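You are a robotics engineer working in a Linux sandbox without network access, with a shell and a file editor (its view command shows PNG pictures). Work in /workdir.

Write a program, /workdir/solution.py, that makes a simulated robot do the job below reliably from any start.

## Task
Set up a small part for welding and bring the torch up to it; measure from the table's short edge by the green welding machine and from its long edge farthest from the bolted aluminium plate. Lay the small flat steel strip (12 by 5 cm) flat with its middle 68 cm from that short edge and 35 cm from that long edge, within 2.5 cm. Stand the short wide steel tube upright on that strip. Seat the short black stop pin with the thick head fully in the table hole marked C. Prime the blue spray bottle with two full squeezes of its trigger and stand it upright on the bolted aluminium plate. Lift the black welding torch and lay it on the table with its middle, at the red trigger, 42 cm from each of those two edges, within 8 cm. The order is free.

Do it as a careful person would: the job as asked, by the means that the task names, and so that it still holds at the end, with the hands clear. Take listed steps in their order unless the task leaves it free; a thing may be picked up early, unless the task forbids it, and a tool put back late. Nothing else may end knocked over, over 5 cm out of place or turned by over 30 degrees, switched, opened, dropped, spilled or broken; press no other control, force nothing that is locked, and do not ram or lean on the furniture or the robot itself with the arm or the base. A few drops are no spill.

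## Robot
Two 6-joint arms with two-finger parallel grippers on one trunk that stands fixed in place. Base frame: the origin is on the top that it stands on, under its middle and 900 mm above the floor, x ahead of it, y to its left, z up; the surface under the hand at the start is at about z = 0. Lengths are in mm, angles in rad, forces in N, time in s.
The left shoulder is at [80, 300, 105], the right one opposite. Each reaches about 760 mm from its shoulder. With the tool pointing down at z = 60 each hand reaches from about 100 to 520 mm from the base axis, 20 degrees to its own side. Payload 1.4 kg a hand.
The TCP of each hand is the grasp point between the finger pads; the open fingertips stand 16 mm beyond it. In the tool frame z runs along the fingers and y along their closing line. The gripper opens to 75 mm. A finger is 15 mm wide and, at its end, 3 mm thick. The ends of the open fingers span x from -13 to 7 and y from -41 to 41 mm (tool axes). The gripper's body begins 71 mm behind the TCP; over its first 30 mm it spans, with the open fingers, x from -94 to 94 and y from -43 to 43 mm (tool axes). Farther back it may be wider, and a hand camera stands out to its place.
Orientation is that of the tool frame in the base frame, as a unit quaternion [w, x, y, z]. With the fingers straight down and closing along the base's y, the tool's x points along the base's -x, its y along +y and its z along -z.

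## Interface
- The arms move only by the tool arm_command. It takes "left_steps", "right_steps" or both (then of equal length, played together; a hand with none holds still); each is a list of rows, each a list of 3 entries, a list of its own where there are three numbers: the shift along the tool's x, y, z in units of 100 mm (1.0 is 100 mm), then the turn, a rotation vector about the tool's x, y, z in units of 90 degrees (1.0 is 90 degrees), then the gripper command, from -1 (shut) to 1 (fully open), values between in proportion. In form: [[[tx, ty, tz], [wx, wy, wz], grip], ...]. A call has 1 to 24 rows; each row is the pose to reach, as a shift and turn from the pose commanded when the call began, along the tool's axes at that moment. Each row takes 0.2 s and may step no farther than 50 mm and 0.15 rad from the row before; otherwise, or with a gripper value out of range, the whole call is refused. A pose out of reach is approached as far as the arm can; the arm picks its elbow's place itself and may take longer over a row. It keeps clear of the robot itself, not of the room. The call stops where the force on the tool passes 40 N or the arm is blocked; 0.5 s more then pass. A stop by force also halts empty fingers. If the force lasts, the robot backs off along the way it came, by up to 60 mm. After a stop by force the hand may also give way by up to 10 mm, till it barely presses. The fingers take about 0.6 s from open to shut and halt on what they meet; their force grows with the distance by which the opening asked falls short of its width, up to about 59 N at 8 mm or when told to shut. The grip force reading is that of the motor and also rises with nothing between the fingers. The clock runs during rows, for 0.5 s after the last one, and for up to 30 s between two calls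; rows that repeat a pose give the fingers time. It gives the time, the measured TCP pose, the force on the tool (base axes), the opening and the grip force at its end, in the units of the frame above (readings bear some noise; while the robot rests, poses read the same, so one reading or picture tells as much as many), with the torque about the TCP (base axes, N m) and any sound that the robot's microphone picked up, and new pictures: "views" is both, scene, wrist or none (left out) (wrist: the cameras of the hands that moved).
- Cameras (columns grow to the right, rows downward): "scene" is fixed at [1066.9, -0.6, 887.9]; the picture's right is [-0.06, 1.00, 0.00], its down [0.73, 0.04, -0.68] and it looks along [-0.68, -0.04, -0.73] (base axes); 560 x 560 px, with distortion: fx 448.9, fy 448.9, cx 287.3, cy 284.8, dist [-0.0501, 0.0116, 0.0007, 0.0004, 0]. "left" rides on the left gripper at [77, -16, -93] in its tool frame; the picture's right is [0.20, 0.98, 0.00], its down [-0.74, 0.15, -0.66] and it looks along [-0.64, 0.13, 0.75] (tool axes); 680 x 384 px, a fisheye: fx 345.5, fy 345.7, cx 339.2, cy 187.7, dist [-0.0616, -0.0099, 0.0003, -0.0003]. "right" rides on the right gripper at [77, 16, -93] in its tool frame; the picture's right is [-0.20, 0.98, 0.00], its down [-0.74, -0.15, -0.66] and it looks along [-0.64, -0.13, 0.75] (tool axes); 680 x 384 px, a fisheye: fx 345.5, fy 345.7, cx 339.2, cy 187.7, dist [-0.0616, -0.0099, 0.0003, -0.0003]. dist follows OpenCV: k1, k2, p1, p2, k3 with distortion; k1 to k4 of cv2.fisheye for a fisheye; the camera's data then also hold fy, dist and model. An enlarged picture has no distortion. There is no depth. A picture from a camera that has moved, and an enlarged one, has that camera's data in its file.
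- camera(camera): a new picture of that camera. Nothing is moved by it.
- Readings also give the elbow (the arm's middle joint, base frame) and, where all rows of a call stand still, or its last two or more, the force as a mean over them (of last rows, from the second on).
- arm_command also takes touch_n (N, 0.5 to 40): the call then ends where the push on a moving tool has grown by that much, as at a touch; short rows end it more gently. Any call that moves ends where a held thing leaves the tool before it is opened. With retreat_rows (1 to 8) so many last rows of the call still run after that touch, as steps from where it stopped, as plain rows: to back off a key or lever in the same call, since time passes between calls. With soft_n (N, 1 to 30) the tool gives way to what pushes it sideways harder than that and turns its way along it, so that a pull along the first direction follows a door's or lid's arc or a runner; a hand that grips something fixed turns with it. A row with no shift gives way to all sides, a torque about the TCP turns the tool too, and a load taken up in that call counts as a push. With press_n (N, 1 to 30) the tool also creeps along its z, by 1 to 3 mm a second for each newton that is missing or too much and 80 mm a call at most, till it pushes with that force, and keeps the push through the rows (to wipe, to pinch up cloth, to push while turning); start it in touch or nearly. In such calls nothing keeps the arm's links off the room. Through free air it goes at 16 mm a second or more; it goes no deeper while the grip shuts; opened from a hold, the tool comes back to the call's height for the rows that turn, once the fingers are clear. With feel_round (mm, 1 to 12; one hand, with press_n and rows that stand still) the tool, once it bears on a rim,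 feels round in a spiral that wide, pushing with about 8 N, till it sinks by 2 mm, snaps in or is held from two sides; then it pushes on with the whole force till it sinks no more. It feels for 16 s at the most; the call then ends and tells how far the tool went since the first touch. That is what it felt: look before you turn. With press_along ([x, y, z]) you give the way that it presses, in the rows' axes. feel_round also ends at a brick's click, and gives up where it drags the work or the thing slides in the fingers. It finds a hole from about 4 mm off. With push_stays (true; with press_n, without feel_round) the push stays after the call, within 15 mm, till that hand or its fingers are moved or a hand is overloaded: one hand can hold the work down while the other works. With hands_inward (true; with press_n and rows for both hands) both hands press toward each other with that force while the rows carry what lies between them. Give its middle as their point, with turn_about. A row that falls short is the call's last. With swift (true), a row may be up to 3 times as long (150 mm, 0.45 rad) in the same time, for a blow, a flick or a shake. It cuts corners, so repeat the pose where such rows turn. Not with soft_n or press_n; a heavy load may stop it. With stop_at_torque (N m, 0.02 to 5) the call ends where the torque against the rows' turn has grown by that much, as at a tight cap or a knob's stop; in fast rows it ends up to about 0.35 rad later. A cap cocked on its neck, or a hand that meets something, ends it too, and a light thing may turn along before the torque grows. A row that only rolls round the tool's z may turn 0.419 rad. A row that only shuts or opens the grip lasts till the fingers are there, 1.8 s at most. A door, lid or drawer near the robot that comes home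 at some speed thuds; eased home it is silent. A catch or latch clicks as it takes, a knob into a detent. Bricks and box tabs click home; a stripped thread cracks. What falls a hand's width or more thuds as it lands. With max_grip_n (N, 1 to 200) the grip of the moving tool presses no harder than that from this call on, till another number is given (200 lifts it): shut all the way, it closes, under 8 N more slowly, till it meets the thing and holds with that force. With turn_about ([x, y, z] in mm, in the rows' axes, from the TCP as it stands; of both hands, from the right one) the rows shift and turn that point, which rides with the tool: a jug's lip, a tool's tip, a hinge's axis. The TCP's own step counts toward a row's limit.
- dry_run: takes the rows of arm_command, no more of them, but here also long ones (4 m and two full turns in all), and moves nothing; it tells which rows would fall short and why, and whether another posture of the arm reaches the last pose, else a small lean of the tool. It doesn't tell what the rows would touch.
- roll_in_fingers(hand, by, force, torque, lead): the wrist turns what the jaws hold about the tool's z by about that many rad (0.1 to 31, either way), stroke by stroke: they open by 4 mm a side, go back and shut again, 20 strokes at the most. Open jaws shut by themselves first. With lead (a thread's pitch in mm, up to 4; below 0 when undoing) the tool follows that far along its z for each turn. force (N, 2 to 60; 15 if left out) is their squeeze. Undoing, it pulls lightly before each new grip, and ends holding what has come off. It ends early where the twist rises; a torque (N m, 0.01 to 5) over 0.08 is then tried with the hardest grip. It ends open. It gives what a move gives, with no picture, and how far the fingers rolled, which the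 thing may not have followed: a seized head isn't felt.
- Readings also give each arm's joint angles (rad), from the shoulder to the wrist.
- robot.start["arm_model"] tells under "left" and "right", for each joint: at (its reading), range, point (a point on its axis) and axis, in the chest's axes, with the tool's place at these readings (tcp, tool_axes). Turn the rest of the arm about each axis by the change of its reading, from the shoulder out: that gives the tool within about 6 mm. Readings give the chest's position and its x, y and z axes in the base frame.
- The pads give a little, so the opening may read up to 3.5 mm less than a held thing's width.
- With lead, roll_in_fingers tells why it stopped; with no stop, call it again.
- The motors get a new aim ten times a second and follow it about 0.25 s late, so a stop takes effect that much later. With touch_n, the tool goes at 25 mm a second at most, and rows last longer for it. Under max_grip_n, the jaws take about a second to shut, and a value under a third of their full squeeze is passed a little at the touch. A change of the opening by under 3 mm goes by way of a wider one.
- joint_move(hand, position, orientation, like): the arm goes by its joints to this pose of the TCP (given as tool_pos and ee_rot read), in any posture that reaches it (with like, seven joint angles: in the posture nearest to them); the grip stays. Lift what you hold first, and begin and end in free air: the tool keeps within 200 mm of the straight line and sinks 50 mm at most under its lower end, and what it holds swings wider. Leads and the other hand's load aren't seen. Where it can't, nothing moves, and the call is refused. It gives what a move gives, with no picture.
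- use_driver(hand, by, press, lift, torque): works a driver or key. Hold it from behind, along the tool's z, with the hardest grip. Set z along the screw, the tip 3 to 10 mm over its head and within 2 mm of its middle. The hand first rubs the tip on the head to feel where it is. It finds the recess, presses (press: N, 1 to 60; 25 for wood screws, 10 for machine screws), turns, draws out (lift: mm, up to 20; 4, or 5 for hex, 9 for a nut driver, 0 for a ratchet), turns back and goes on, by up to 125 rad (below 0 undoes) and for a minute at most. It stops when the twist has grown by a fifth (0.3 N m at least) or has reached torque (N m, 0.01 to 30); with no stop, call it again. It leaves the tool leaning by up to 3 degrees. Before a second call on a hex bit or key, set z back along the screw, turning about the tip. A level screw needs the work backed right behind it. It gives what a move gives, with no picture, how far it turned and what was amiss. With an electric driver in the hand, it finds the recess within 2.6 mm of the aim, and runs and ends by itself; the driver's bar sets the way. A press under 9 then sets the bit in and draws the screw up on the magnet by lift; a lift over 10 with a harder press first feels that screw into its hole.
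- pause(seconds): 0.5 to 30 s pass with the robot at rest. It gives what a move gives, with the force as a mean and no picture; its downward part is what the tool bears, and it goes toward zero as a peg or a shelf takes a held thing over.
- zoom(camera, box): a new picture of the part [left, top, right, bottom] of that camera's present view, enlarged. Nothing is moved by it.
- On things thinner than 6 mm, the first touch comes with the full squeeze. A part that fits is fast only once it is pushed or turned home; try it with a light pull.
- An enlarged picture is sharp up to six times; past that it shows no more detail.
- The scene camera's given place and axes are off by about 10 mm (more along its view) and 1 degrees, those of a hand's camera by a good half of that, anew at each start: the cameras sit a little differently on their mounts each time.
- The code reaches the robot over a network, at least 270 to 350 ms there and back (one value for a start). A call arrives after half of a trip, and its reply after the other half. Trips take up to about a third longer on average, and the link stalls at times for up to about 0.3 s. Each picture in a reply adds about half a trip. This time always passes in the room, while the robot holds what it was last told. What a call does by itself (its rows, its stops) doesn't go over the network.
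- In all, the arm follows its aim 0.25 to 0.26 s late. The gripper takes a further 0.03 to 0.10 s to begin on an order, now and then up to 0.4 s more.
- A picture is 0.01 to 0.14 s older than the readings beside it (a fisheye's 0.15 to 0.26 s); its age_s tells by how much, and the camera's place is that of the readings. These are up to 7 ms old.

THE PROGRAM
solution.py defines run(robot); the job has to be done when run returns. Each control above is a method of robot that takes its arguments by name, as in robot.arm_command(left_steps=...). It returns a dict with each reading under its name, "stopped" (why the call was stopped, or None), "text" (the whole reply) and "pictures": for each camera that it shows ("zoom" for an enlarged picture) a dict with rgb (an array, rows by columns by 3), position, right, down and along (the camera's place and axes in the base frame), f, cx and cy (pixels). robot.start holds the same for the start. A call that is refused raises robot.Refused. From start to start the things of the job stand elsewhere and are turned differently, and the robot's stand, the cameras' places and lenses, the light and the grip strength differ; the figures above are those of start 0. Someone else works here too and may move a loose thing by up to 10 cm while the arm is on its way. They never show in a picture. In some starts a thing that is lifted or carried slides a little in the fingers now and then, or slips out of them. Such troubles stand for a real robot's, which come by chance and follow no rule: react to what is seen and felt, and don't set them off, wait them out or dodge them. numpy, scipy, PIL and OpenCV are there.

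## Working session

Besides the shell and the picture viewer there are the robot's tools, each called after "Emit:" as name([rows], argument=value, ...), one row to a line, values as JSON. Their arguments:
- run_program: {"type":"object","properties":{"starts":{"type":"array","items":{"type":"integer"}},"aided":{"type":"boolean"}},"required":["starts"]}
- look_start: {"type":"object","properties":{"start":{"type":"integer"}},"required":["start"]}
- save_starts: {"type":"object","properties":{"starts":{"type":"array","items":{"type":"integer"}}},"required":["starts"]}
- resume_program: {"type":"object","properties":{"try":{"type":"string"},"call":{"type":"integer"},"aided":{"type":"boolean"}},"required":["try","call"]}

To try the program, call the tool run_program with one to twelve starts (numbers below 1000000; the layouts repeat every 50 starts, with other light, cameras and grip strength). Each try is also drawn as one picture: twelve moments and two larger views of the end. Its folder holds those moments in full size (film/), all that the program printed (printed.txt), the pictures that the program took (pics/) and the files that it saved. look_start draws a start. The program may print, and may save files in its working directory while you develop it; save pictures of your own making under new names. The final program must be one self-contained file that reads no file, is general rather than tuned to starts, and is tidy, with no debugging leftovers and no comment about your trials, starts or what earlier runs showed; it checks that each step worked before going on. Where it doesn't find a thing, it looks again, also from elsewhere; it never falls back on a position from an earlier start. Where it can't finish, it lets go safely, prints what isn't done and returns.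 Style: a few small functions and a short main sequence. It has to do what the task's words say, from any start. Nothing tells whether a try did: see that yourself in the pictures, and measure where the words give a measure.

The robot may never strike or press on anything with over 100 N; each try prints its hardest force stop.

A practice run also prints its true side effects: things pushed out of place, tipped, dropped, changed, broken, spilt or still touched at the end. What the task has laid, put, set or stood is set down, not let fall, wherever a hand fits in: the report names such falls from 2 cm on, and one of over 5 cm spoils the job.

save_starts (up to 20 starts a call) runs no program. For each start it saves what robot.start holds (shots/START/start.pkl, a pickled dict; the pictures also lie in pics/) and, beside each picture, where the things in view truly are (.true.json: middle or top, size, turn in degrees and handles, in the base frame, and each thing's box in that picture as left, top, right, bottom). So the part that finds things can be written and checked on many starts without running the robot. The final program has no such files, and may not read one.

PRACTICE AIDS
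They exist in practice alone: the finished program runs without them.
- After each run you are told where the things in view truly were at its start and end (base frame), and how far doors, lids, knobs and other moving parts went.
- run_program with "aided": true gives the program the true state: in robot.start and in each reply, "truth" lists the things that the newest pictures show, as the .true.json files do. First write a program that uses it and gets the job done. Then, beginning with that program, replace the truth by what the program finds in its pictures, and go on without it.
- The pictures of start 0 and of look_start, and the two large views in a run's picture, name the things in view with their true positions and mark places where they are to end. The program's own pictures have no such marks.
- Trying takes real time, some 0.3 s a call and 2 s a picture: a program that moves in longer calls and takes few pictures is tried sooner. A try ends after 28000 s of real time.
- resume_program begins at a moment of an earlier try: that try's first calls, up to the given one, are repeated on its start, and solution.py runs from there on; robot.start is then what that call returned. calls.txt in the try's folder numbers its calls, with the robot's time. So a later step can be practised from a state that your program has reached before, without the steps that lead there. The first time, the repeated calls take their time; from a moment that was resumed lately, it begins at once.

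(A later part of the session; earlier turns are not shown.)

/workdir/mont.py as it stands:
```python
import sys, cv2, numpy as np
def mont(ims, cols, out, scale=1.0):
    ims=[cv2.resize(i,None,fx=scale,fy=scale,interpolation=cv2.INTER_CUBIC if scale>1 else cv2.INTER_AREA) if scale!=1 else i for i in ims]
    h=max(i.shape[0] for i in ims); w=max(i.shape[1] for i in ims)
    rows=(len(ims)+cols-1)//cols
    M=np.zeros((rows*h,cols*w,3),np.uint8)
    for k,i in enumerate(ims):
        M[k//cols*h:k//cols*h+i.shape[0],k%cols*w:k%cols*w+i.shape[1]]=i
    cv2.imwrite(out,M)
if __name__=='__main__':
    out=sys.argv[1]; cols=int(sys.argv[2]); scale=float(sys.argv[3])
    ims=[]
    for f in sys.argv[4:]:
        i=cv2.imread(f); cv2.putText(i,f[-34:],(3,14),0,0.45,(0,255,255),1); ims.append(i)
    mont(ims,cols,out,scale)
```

View /workdir/viz/a.png

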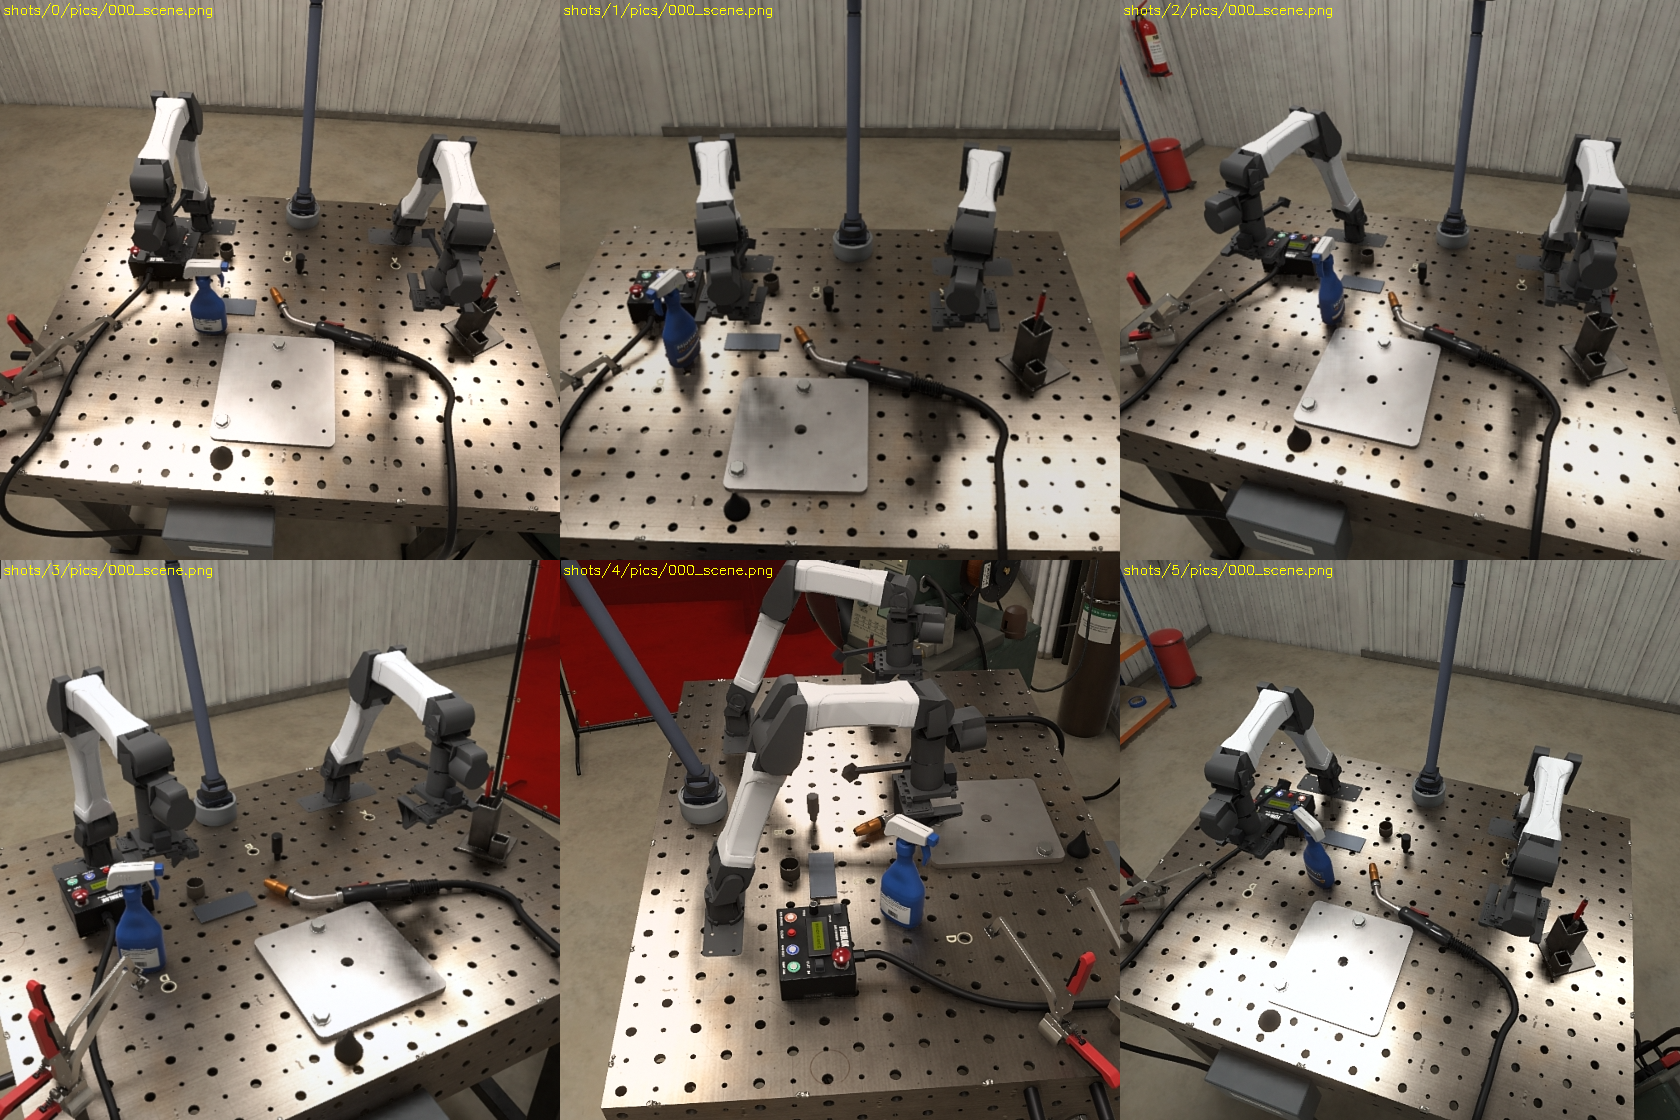

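View /workdir/viz/b.png

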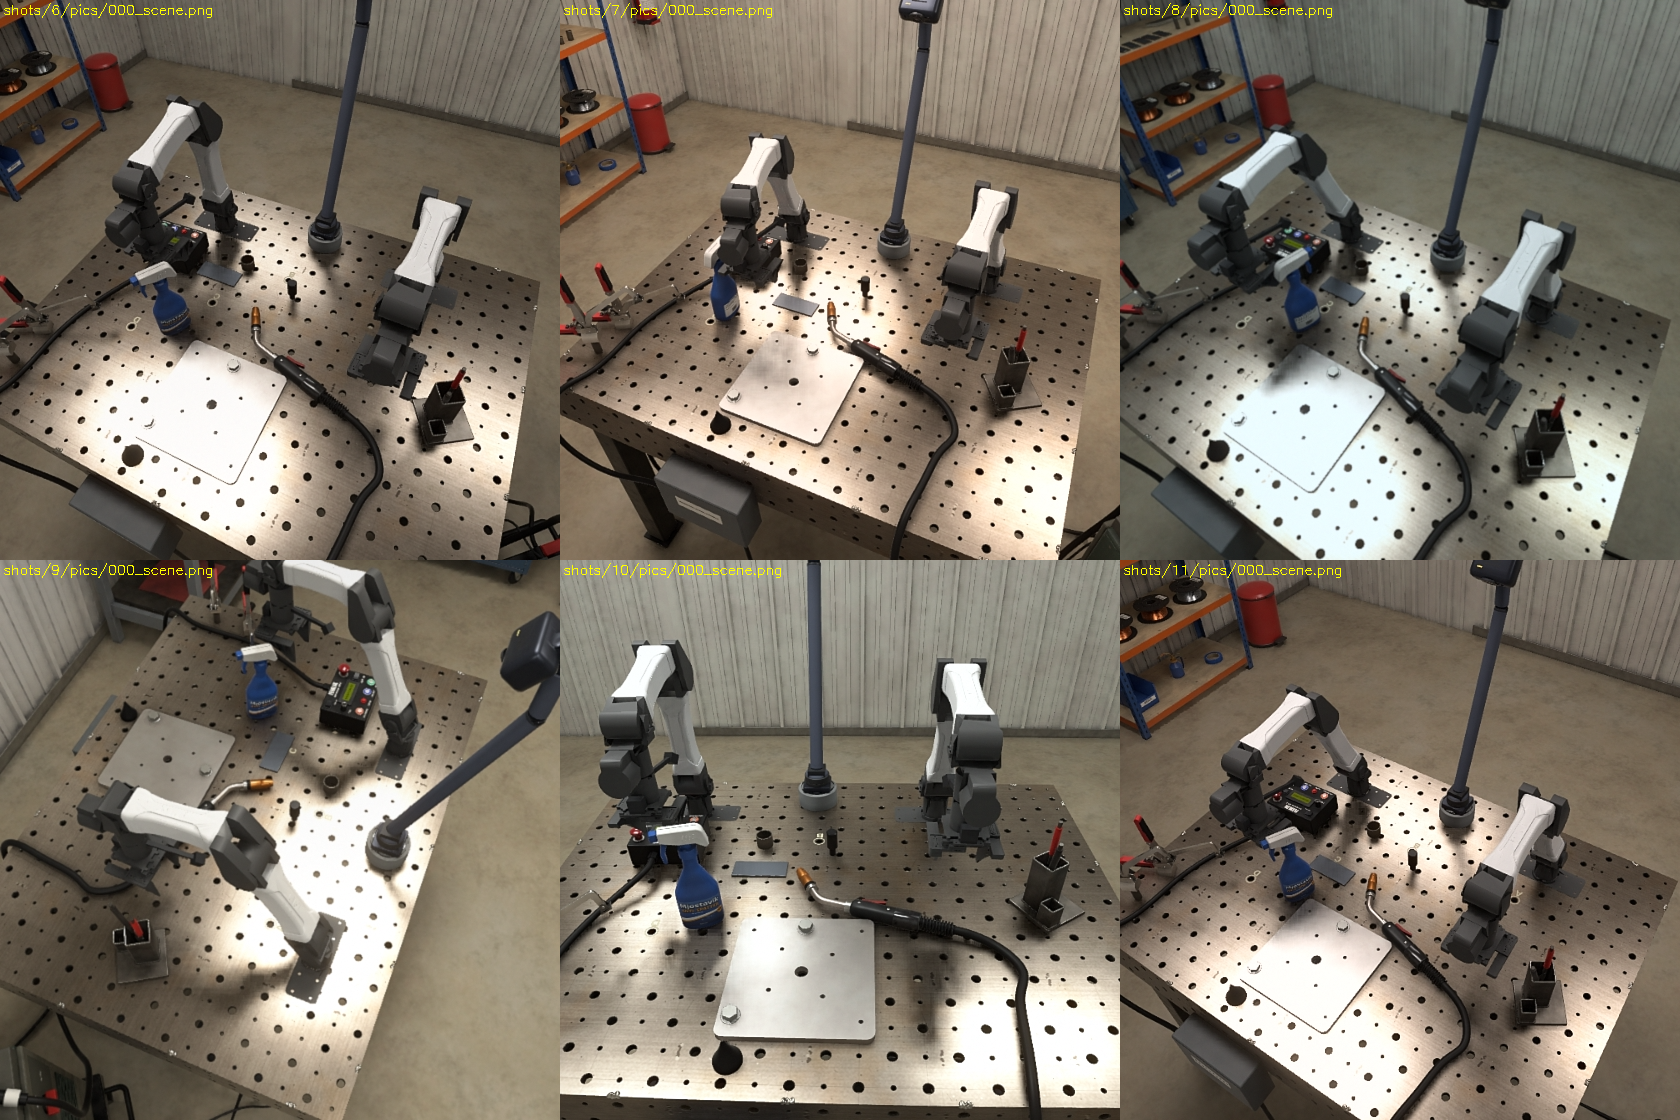

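```bash
cd /workdir; cat > solution.py <<'E'
import numpy as np, cv2, pickle, os, sys
def proj(p,X):
    d=np.array(X,float)-p['position']
    return p['cx']+p['f']*(d@p['right'])/(d@p['along']), p['cy']+p['f']*(d@p['down'])/(d@p['along'])
def run(robot):
    print(os.getcwd(), sys.version, os.path.exists('/workdir/mont.py'), os.cpu_count())
    s=robot.start; p=s['pictures']['scene']
    print([k for k in s])
    for X,h in [((430,-201,120),55),((230,0,30),46),((177,-208,15),46),((404,88,17),75),((398,297,200),70),((596,-26,13),90)]:
        u,v=proj(p,X)
        r=robot.zoom(camera='scene',box=[int(u-h),int(v-h),int(u+h),int(v+h)])
        print(r['text']); print({k:(v if k!='rgb' else v.shape) for k,v in r['pictures']['zoom'].items()})
    for box in [[0,170,280,450],[280,170,560,450],[0,280,280,560],[280,280,560,560]]:
        r=robot.zoom(camera='scene',box=box)
    r=robot.zoom(camera='right',box=[420,20,600,160]);print({k:(v if k!='rgb' else v.shape) for k,v in r['pictures']['zoom'].items()})
    r=robot.zoom(camera='right',box=[180,100,520,300]);print({k:(v if k!='rgb' else v.shape) for k,v in r['pictures']['zoom'].items()})
    r=robot.arm_command(left_steps=[[[0,0,-0.4],[0,0,0],1],[[0,0,-0.8],[0,0,0],-1]],views='wrist'); print(r['text']); print(r.keys())
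    r=robot.pause(seconds=1); print(r['text'])
    r=robot.camera(camera='left'); print(r['text'])
    r=robot.dry_run(left_steps=[[[-3,0,0],[0,0,0],1]]); print(r)
E
```

```text
(no output)
```

Emit:
run_program(starts=[0], aided=true)

```text
start 0: the program ran to its end; ended at 10 s after 16 calls; force stops 0; side effects: none; picture: runs/004_start0/film.png
truly, at the start (base frame, mm): welding torch middle [404.0, 88.0, 17.0], turned 118.0 degrees; welding table top [300.0, -10.0, 0.0], turned -90.0 degrees; short stop pin middle [230.0, 0.0, 32.0], turned -90.0 degrees; fixture hole marked C top [332.0, -187.0, -22.0], turned -90.0 degrees; steel coupon middle [366.0, -166.0, 3.0], turned 0.0 degrees; tube offcut middle [177.0, -208.0, 15.0], turned -88.0 degrees; anti-spatter spray middle [430.0, -201.0, 112.0], turned -90.0 degrees; anti-spatter spray trigger middle [430.0, -171.0, 180.0], turned to -0.0 degrees (shut 0.0, open 20.0); aluminium adapter plate top [596.0, -26.0, 13.0], turned -90.0 degrees; pendant power switch middle [262.0, -314.0, 64.0], turned to 12.0 degrees (shut -12.0, open 12.0); voltage trim knob middle [222.0, -314.0, 71.0], turned to -0.0 degrees (shut -90.0, open 90.0); pliers handle middle [420.0, 422.0, 125.0], turned to 0.1 degrees (shut 0.0, open 24.0); welding pliers middle [390.0, 430.0, 107.0], turned -13.0 degrees; arc enable button middle [182.0, -324.0, 61.0], slid to -0.0 (shut 0.0, open 2.0); emergency stop button middle [262.0, -429.0, 79.0], slid to 0.0 (shut 0.0, open 5.0); control pendant middle [231.0, -375.0, 33.0], turned -88.0 degrees
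truly, at the end (base frame, mm): welding torch middle [404.0, 88.0, 17.0], turned 118.0 degrees; welding table top [300.0, -10.0, 0.0], turned -90.0 degrees; short stop pin middle [230.0, 0.0, 32.0], turned -90.0 degrees; fixture hole marked C top [332.0, -187.0, -22.0], turned -90.0 degrees; steel coupon middle [366.0, -166.0, 3.0], turned 0.0 degrees; tube offcut middle [177.0, -208.0, 15.0], turned -88.0 degrees; anti-spatter spray middle [430.0, -201.0, 112.0], turned -90.0 degrees; anti-spatter spray trigger middle [430.0, -171.0, 180.0], turned to -0.0 degrees (shut 0.0, open 20.0); aluminium adapter plate top [596.0, -26.0, 13.0], turned -90.0 degrees; pendant power switch middle [262.0, -314.0, 64.0], turned to 12.0 degrees (shut -12.0, open 12.0); voltage trim knob middle [222.0, -314.0, 71.0], turned to -0.0 degrees (shut -90.0, open 90.0); pliers handle middle [420.0, 422.0, 125.0], turned to 0.1 degrees (shut 0.0, open 24.0); welding pliers middle [390.0, 430.0, 107.0], turned -13.0 degrees; arc enable button middle [182.0, -324.0, 61.0], slid to -0.0 (shut 0.0, open 2.0); emergency stop button middle [262.0, -429.0, 79.0], slid to 0.0 (shut 0.0, open 5.0); control pendant middle [231.0, -375.0, 33.0], turned -88.0 degrees
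truly, parts that move: anti-spatter spray trigger turns from 0 (shut) to 20 (open) degrees: -0 at the start, -0 to -0 on the way, -0 at the end; pendant power switch turns from -12 (shut) to 12 (open) degrees: 12 at the start, 12 to 12 on the way, 12 at the end; voltage trim knob turns from -90 (shut) to 90 (open) degrees: -0 at the start, -0 to -0 on the way, -0 at the end; pliers handle turns from 0 (shut) to 24 (open) degrees: 0.1 at the start, 0.1 to 0.1 on the way, 0.1 at the end; arc enable button slides from 0 (shut) to 2 (open) mm: -0 at the start, -0 to -0 on the way, -0 at the end; emergency stop button slides from 0 (shut) to 5 (open) mm: 0 at the start, 0 to 0 on the way, 0 at the end
, 17.0], 'size': [212.0, 34.0, 301.0], 'yaw': 118.0, 'tilt': 90, 'foot_top_z': [0.0, 34.0], 'handles': [[450.0, 129.0, 17.0]]}, {'name': 'welding table', 'top': [300.0, -10.0, 0.0], 'size': [1120.0, 280.0], 'yaw': -90.0}, {'name': 'short stop pin', 'centre': [230.0, 0.0, 32.0], 'size': [25.0, 25.0, 64.0], 'yaw': -90.0, 'tilt': 0, 'foot_top_z': [0.0, 64.0]}, {'name': 'fixture hole marked C', 'top': [332.0, -187.0, -22.0], 'size': [16.0, 16.0], 'yaw': -90.0}, {'name': 'steel coupon', 'centre': [366.0, -166.0, 3.0], 'size': [50.0, 120.0, 6.0], 'yaw': 0.0, 'tilt': 0, 'foot_top_z': [0.0, 6.0]}, {'name': 'tube offcut', 'centre': [177.0, -208.0, 15.0], 'size': [38.0, 38.0, 30.0], 'yaw': -88.0, 'tilt': 0, 'foot_top_z': [0.0, 30.0]}, {'name': 'anti-spatter spray', 'centre': [430.0, -201.0, 112.0], 'size': [99.0, 52.0, 225.0], 'yaw': -90.0, 'tilt': 0, 'foot_top_z': [0.0, 225.0]}, {'name': 'anti-spatter spray trigger', 'centre': [430.0, -171.0, 180.0], 'handles': [[430.0, -164.0, 175.0]], 'moves': 'turns', 'axis': [-1.0, 0.0, 0.0], 'pivot': [430.0, -175.0, 203.0], 'now': -0.0, 'shut_open':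 [0.0, 20.0]}, {'name': 'aluminium adapter plate', 'top': [596.0, -26.0, 13.0], 'size': [180.0, 170.0], 'yaw': -90.0}, {'name': 'pendant power switch', 'centre': [262.0, -314.0, 64.0], 'handles': [[262.0, -315.0, 67.0]], 'moves': 'turns', 'axis': [1.0, 0.03, 0.0], 'pivot': [262.0, -314.0, 62.0], 'now': 12.0, 'shut_open': [-12.0, 12.0]}, {'name': 'voltage trim knob', 'centre': [222.0, -314.0, 71.0], 'handles': [[222.0, -314.0, 75.0]], 'moves': 'turns', 'axis': [0.0, 0.0, -1.0], 'pivot': [222.0, -314.0, 60.0], 'now': -0.0, 'shut_open': [-90.0, 90.0]}, {'name': 'pliers handle', 'centre': [420.0, 422.0, 125.0], 'moves': 'turns', 'axis': [0.23, 0.97, 0.0], 'pivot': [397.0, 428.0, 79.0], 'now': 0.1, 'shut_open': [0.0, 24.0]}, {'name': 'welding pliers', 'centre': [390.0, 430.0, 107.0], 'size': [46.0, 12.0, 185.0], 'yaw': -13.0, 'tilt': 10, 'foot_top_z': [12.0, 202.0]}, {'name': 'arc enable button', 'centre': [182.0, -324.0, 61.0], 'handles': [[182.0, -324.0, 64.0]], 'moves': 'slides', 'axis': [0.0, 0.0, -1.0], 'now': -0.0, 'shut_open': [0.0, 2.0]}, {'name': 'emergency stop button', 'centre': [262.0, -429.0, 79.0], 'handles': [[262.0, -429.0, 83.0]], 'moves': 'slides', 'axis': [0.0, 0.0, -1.0], 'now': 0.0, 'shut_open': [0.0, 5.0]}, {'name': 'control pendant', 'centre': [231.0, -375.0, 33.0], 'size': [155.0, 142.0, 66.0], 'yaw': -88.0, 'tilt': 0, 'foot_top_z': [0.0, 66.0]}], 'pictures': {}}
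```

```bash
cd /workdir; ls runs/004_start0 runs/004_start0/pics; cut -c1-400 runs/004_start0/printed.txt | head -120; cat runs/004_start0/calls.txt | cut -c1-200; P=runs/004_start0/pics; python3 mont.py viz/a.png 3 0.7 $(ls $P/*zoom*.png | head -6)
```

```text
runs/004_start0:
calls.txt
film
film.png
pics
printed.txt
solution.py

runs/004_start0/pics:
000_left.json
000_left.png
000_right.json
000_right.png
000_scene.json
000_scene.png
001_zoom.json
001_zoom.png
002_zoom.json
002_zoom.png
003_zoom.json
003_zoom.png
004_zoom.json
004_zoom.png
005_zoom.json
005_zoom.png
006_zoom.json
006_zoom.png
007_zoom.json
007_zoom.png
008_zoom.json
008_zoom.png
009_zoom.json
009_zoom.png
010_zoom.json
010_zoom.png
011_zoom.json
011_zoom.png
013_zoom.json
013_zoom.png
014_left.json
014_left.png
016_left.json
016_left.png
/workdir/runs/004_start0 3.13.15 (main, Aug  5 2026, 12:25:43) [GCC 15.3.0] True 2
['stopped', 'text', 't', 'left_tool_pos', 'left_ee_rot', 'left_contact_force', 'left_wrist_torque', 'left_opening', 'left_grip_force', 'left_joint angles', 'left_elbow', 'right_tool_pos', 'right_ee_rot', 'right_contact_force', 'right_wrist_torque', 'right_opening', 'right_grip_force', 'right_joint angles', 'right_elbow', 'chest position', 'chest axes', 'truth', 'pictures', 'arm_model']
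5.06 times; it has an f, cx and cy of its own
{'position': array([ 1.0669e+03, -6.0000e-01,  8.8790e+02]), 'right': array([-0.0584,  0.9983,  0.    ]), 'down': array([ 0.7306,  0.0428, -0.6815]), 'along': array([-0.6803, -0.0398, -0.7318]), 'f': 2269.4, 'cx': 652.3, 'cy': 172.2, 'age_s': 0.034, 'rgb': (560, 560, 3)}
6.08 times; it has an f, cx and cy of its own
{'position': array([ 1.0669e+03, -6.0000e-01,  8.8790e+02]), 'right': array([-0.0584,  0.9983,  0.    ]), 'down': array([ 0.7306,  0.0428, -0.6815]), 'along': array([-0.6803, -0.0398, -0.7318]), 'f': 2727.9, 'cx': 172.2, 'cy': 345.8, 'age_s': 0.055, 'rgb': (560, 560, 3)}
6.06 times; it has an f, cx and cy of its own
{'position': array([ 1.0669e+03, -6.0000e-01,  8.8790e+02]), 'right': array([-0.0584,  0.9983,  0.    ]), 'down': array([ 0.7306,  0.0428, -0.6815]), 'along': array([-0.6803, -0.0398, -0.7318]), 'f': 2720.4, 'cx': 622.5, 'cy': 425.1, 'age_s': 0.04, 'rgb': (560, 560, 3)}
3.71 times; it has an f, cx and cy of its own
{'position': array([ 1.0669e+03, -6.0000e-01,  8.8790e+02]), 'right': array([-0.0584,  0.9983,  0.    ]), 'down': array([ 0.7306,  0.0428, -0.6815]), 'along': array([-0.6803, -0.0398, -0.7318]), 'f': 1665.8, 'cx': 86.8, 'cy': 107.4, 'age_s': 0.049, 'rgb': (560, 560, 3)}
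3.92 times; it has an f, cx and cy of its own
{'position': array([ 1.0669e+03, -6.0000e-01,  8.8790e+02]), 'right': array([-0.0584,  0.9983,  0.    ]), 'down': array([ 0.7306,  0.0428, -0.6815]), 'along': array([-0.6803, -0.0398, -0.7318]), 'f': 1758.4, 'cx': -348.0, 'cy': 295.5, 'age_s': 0.023, 'rgb': (560, 560, 3)}
3.07 times; it has an f, cx and cy of its own
{'position': array([ 1.0669e+03, -6.0000e-01,  8.8790e+02]), 'right': array([-0.0584,  0.9983,  0.    ]), 'down': array([ 0.7306,  0.0428, -0.6815]), 'along': array([-0.6803, -0.0398, -0.7318]), 'f': 1378.0, 'cx': 277.8, 'cy': -83.5, 'age_s': 0.032, 'rgb': (560, 560, 3)}
{'position': array([ 229.2, -281.5,  223.9]), 'right': array([0.2066, 0.9784, 0.0056]), 'down': array([ 0.7363, -0.1593,  0.6577]), 'along': array([ 0.6444, -0.1317, -0.7533]), 'f': 707.3, 'cx': -169.5, 'cy': 641.7, 'age_s': 0.232, 'rgb': (680, 680, 3)}
{'position': array([ 229.2, -281.5,  223.9]), 'right': array([0.2066, 0.9784, 0.0056]), 'down': array([ 0.7363, -0.1593,  0.6577]), 'along': array([ 0.6444, -0.1317, -0.7533]), 'f': 589.5, 'cx': 312.7, 'cy': 313.0, 'age_s': 0.24, 'rgb': (680, 680, 3)}
t: 7.0
left_tool_pos: [398.7, 296.9, 154.7]
left_ee_rot: [0.004, -0.002, 1.0, -0.003]
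left_contact_force: [-4.6, -0.1, -2.4]
left_wrist_torque: [0.0, -0.02, 0.01]
left_opening: 74.9
left_grip_force: 0.1
left_joint angles: [0.005, 0.447, 0.0, 1.155, 1.532, 1.564, 0.009]
left_elbow: [193.8, 297.6, 344.0]
left hand out of reach, approached as far as the arm can: row 1 (row 1: joint 4 at its end (1 is at the shoulder); short by 17.0 mm and 0.0 rad)
right_tool_pos: [307.2, -297.9, 130.8]
right_ee_rot: [0.001, 0.002, 1.0, 0.003]
right_contact_force: [-0.2, -0.3, -0.4]
right_wrist_torque: [-0.01, -0.03, -0.01]
right_opening: 75.0
right_grip_force: 0.0
right_joint angles: [0.005, 0.07, 0.0, 1.73, 1.339, 1.566, 0.009]
right_elbow: [98.1, -301.1, 370.4]
left joints allow a turn about the tool's z of: [2.094, -2.094]
chest position: [-0.0, 0.1, 105.1]
chest axes: [[1.0, 0.0, 0.0], [0.0, 1.0, 0.0], [0.0, 0.0, 1.0]]
dict_keys(['stopped', 'text', 't', 'left_tool_pos', 'left_ee_rot', 'left_contact_force', 'left_wrist_torque', 'left_opening', 'left_grip_force', 'left_joint angles', 'left_elbow', 'left hand out of reach, approached as far as the arm can', 'right_tool_pos', 'right_ee_rot', 'right_contact_force', 'right_wrist_torque', 'right_opening', 'right_grip_force', 'right_joint angles', 'right_elbow', "left j
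t: 9.1
left_tool_pos: [398.8, 296.9, 154.8]
left_ee_rot: [0.004, -0.002, 1.0, -0.003]
left_contact_force: [-3.2, -0.1, -2.0]
left_mean force: [-3.95, 0.03, -1.93]
left_wrist_torque: [0.02, -0.02, 0.0]
left_opening: 74.9
left_grip_force: 0.0
left_joint angles: [0.005, 0.447, 0.0, 1.155, 1.532, 1.564, 0.007]
left_elbow: [193.8, 297.6, 344.0]
right_tool_pos: [307.2, -297.9, 130.8]
right_ee_rot: [0.001, 0.002, 1.0, 0.003]
right_contact_force: [-0.8, 0.4, 0.5]
right_mean force: [0.0, -0.04, -0.06]
right_wrist_torque: [-0.01, 0.01, 0.02]
right_opening: 75.0
right_grip_force: 0.2
right_joint angles: [0.005, 0.07, 0.0, 1.73, 1.339, 1.566, 0.009]
right_elbow: [98.1, -301.1, 370.4]
chest position: [-0.0, 0.1, 105.1]
chest axes: [[1.0, 0.0, 0.0], [0.0, 1.0, 0.0], [0.0, 0.0, 1.0]]
taken
{'stopped': None, 'text': 'left hand would fall short: row 1 (row 1: joint 4 at its end (1 is at the shoulder); short by 295.0 mm and 0.0 rad; no clear posture reaches the last pose from here)', 'left hand would fall short': 'row 1 (row 1: joint 4 at its end (1 is at the shoulder); short by 295.0 mm and 0.0 rad; no clear posture reaches the last pose from here)', 'truth': [{'name': 'welding torch'
1 0.2 s zoom
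2 0.7 s zoom
3 1.2 s zoom
4 1.7 s zoom
5 2.2 s zoom
6 2.8 s zoom
7 3.3 s zoom
8 3.8 s zoom
9 4.3 s zoom
10 4.8 s zoom
11 5.3 s zoom
12 5.8 s zoom
13 7.0 s arm_command
14 9.1 s pause
15 9.4 s camera
16 9.9 s dry_run
```

View /workdir/viz/a.png

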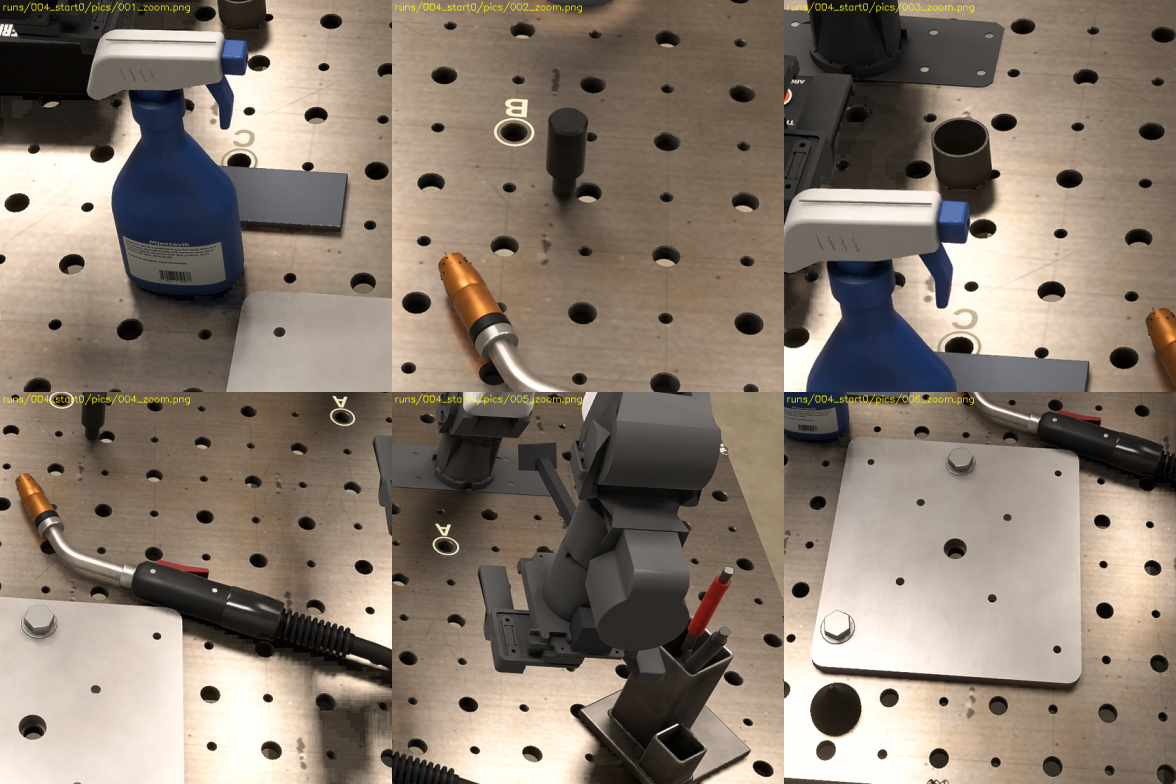

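```bash
cd /workdir; cat > dv.py <<'E'
import json, cv2, numpy as np, pickle
def load(path):
    p=json.load(open(path.replace('.png','.json')))
    for k in ('position','right','down','along'): p[k]=np.array(p[k],float)
    p['rgb']=cv2.imread(path)[:,:,::-1].copy()
    return p
def project(p,X):
    d=np.asarray(X,float)-p['position']
    x,y,z=d@p['right'],d@p['down'],d@p['along']
    m=p.get('model')
    if m=='fisheye':
        r=np.hypot(x,y)+1e-9; th=np.arctan2(r,z); k=p['dist']; t2=th*th
        s=th*(1+t2*(k[0]+t2*(k[1]+t2*(k[2]+t2*k[3]))))/r
        s=np.where(th<1.45,s,np.nan)
        a,b=x*s,y*s
    else:
        z=np.where(z>1,z,np.nan)
        a,b=x/z,y/z
        if m=='radial':
            k=p['dist']; r2=a*a+b*b; g=1+r2*(k[0]+r2*(k[1]+r2*k[4]))
            a,b=a*g+2*k[2]*a*b+k[3]*(r2+2*a*a), b*g+k[2]*(r2+2*b*b)+2*k[3]*a*b
    return np.stack([p['cx']+p['f']*a,p['cy']+p.get('fy',p['f'])*b],-1)
def ortho(p,x0,x1,y0,y1,res=1.0,z=0):
    xs=np.arange(x1,x0,-res); ys=np.arange(y1,y0,-res)
    G=np.stack(np.meshgrid(xs,ys,indexing='ij')+(np.full((len(xs),len(ys)),z),),-1)
    uv=np.nan_to_num(project(p,G),nan=-10).astype(np.float32)
    return cv2.remap(p['rgb'],uv[...,0],uv[...,1],cv2.INTER_LINEAR)
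def save(n,rgb): cv2.imwrite('/workdir/viz/'+n+'.png',np.ascontiguousarray(rgb[:,:,::-1]))
def truth(s):
    return {t['name']:t for t in json.load(open(f'/workdir/shots/{s}/pics/000_scene.true.json'))['things']}
E
python3 - <<'E'
from dv import *
M=None
for k in (7,8,9,10):
    p=load(f'runs/004_start0/pics/{k:03d}_zoom.png')
    o=ortho(p,-150,900,-700,700,1.0)
    if M is None: M=o
    else:
        m=cv2.erode((o.sum(2)>0).astype(np.uint8),np.ones((9,9)))>0; M[m]=o[m]
for x in range(-100,900,100):
    cv2.line(M,(0,900-x),(20,900-x),(0,255,0)); cv2.putText(M,str(x),(22,904-x),0,.4,(0,255,0))
for y in range(-600,700,100):
    cv2.line(M,(700-y,0),(700-y,20),(0,255,0)); cv2.putText(M,str(y),(690-y,32),0,.4,(0,255,0))
save('a',M)
E
python3 mont.py viz/b.png 2 1 runs/004_start0/pics/011_zoom.png runs/004_start0/pics/013_zoom.png
```

```text
(no output)
```

View /workdir/viz/a.png

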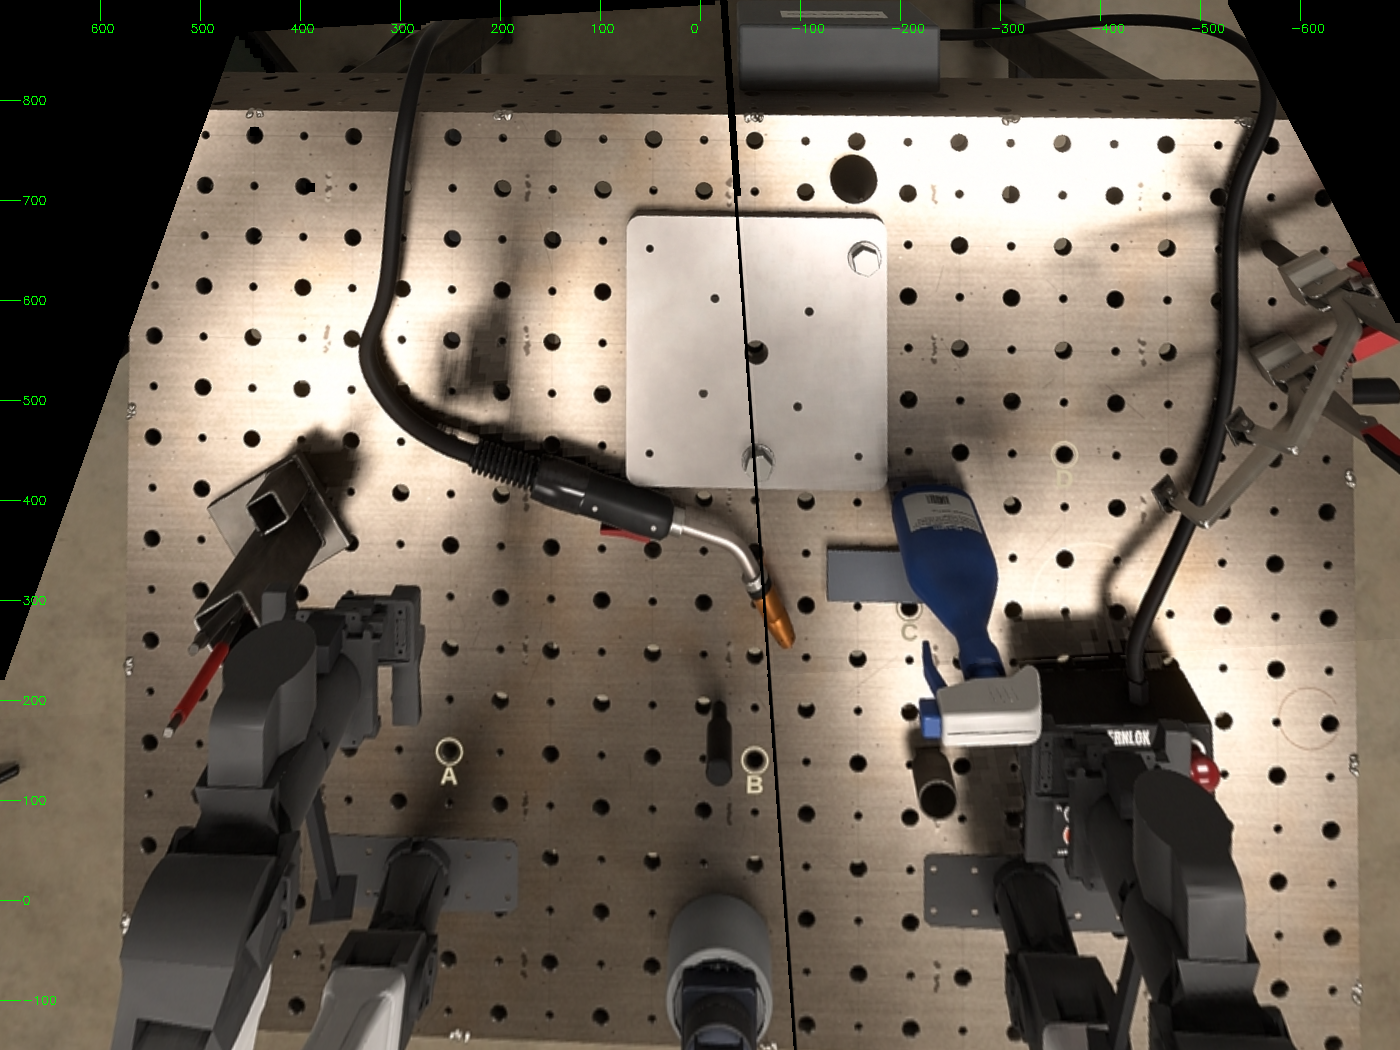

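View /workdir/viz/b.png

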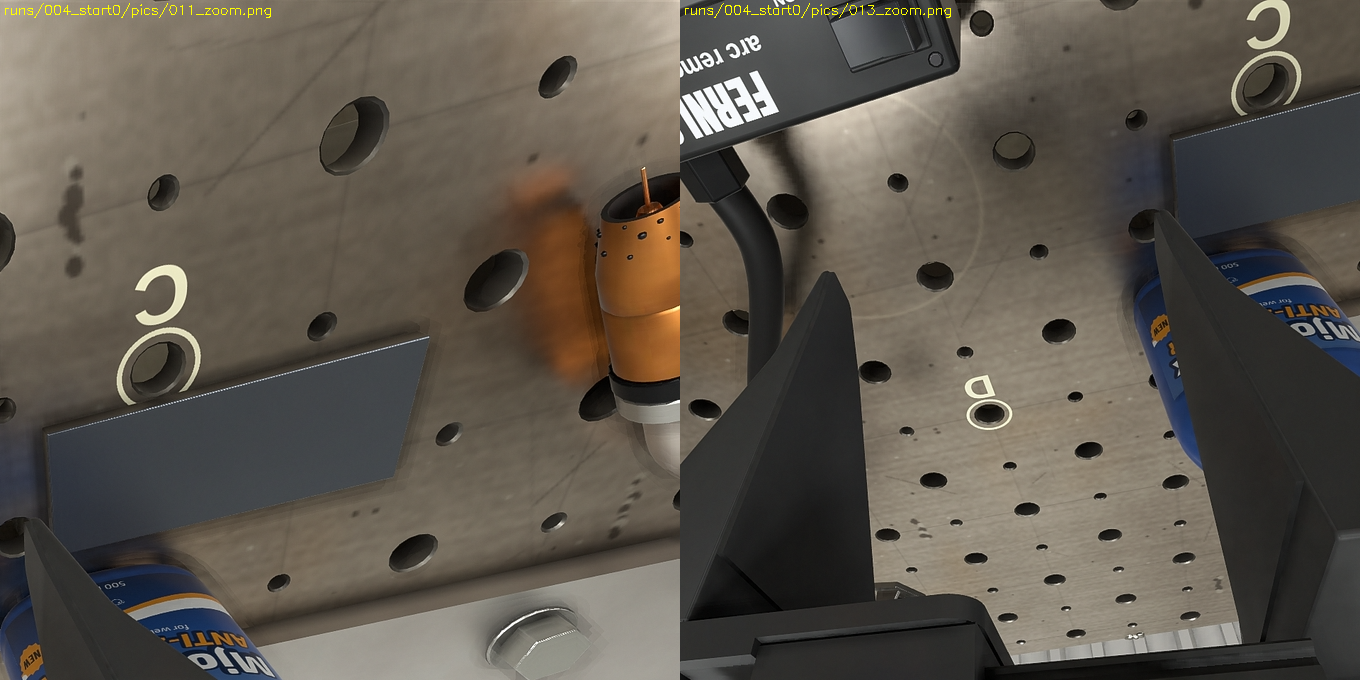

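```bash
cd /workdir; cat > solution.py <<'E'
import numpy as np, cv2, pickle, os, sys
def proj(p,X):
    d=np.array(X,float)-p['position']
    return p['cx']+p['f']*(d@p['right'])/(d@p['along']), p['cy']+p['f']*(d@p['down'])/(d@p['along']), p['f']/(d@p['along'])
def run(robot):
    s=robot.start; p=s['pictures']['scene']
    T={t['name']:t for t in s['truth']}
    for X,h in [(np.array(s['left_tool_pos'])+[0,0,90],160),(np.array(s['right_tool_pos'])+[0,0,90],160),(T['anti-spatter spray']['centre'],130)]:
        u,v,k=proj(p,X); h*=k
        r=robot.zoom(camera='scene',box=[max(0,int(u-h)),max(0,int(v-h)),min(560,int(u+h)),min(560,int(v+h))])
E
python3 mont.py viz/b.png 3 0.8 shots/{1,2,4,5,9,13,17,23,25}/pics/000_right.png
```

```text
(no output)
```

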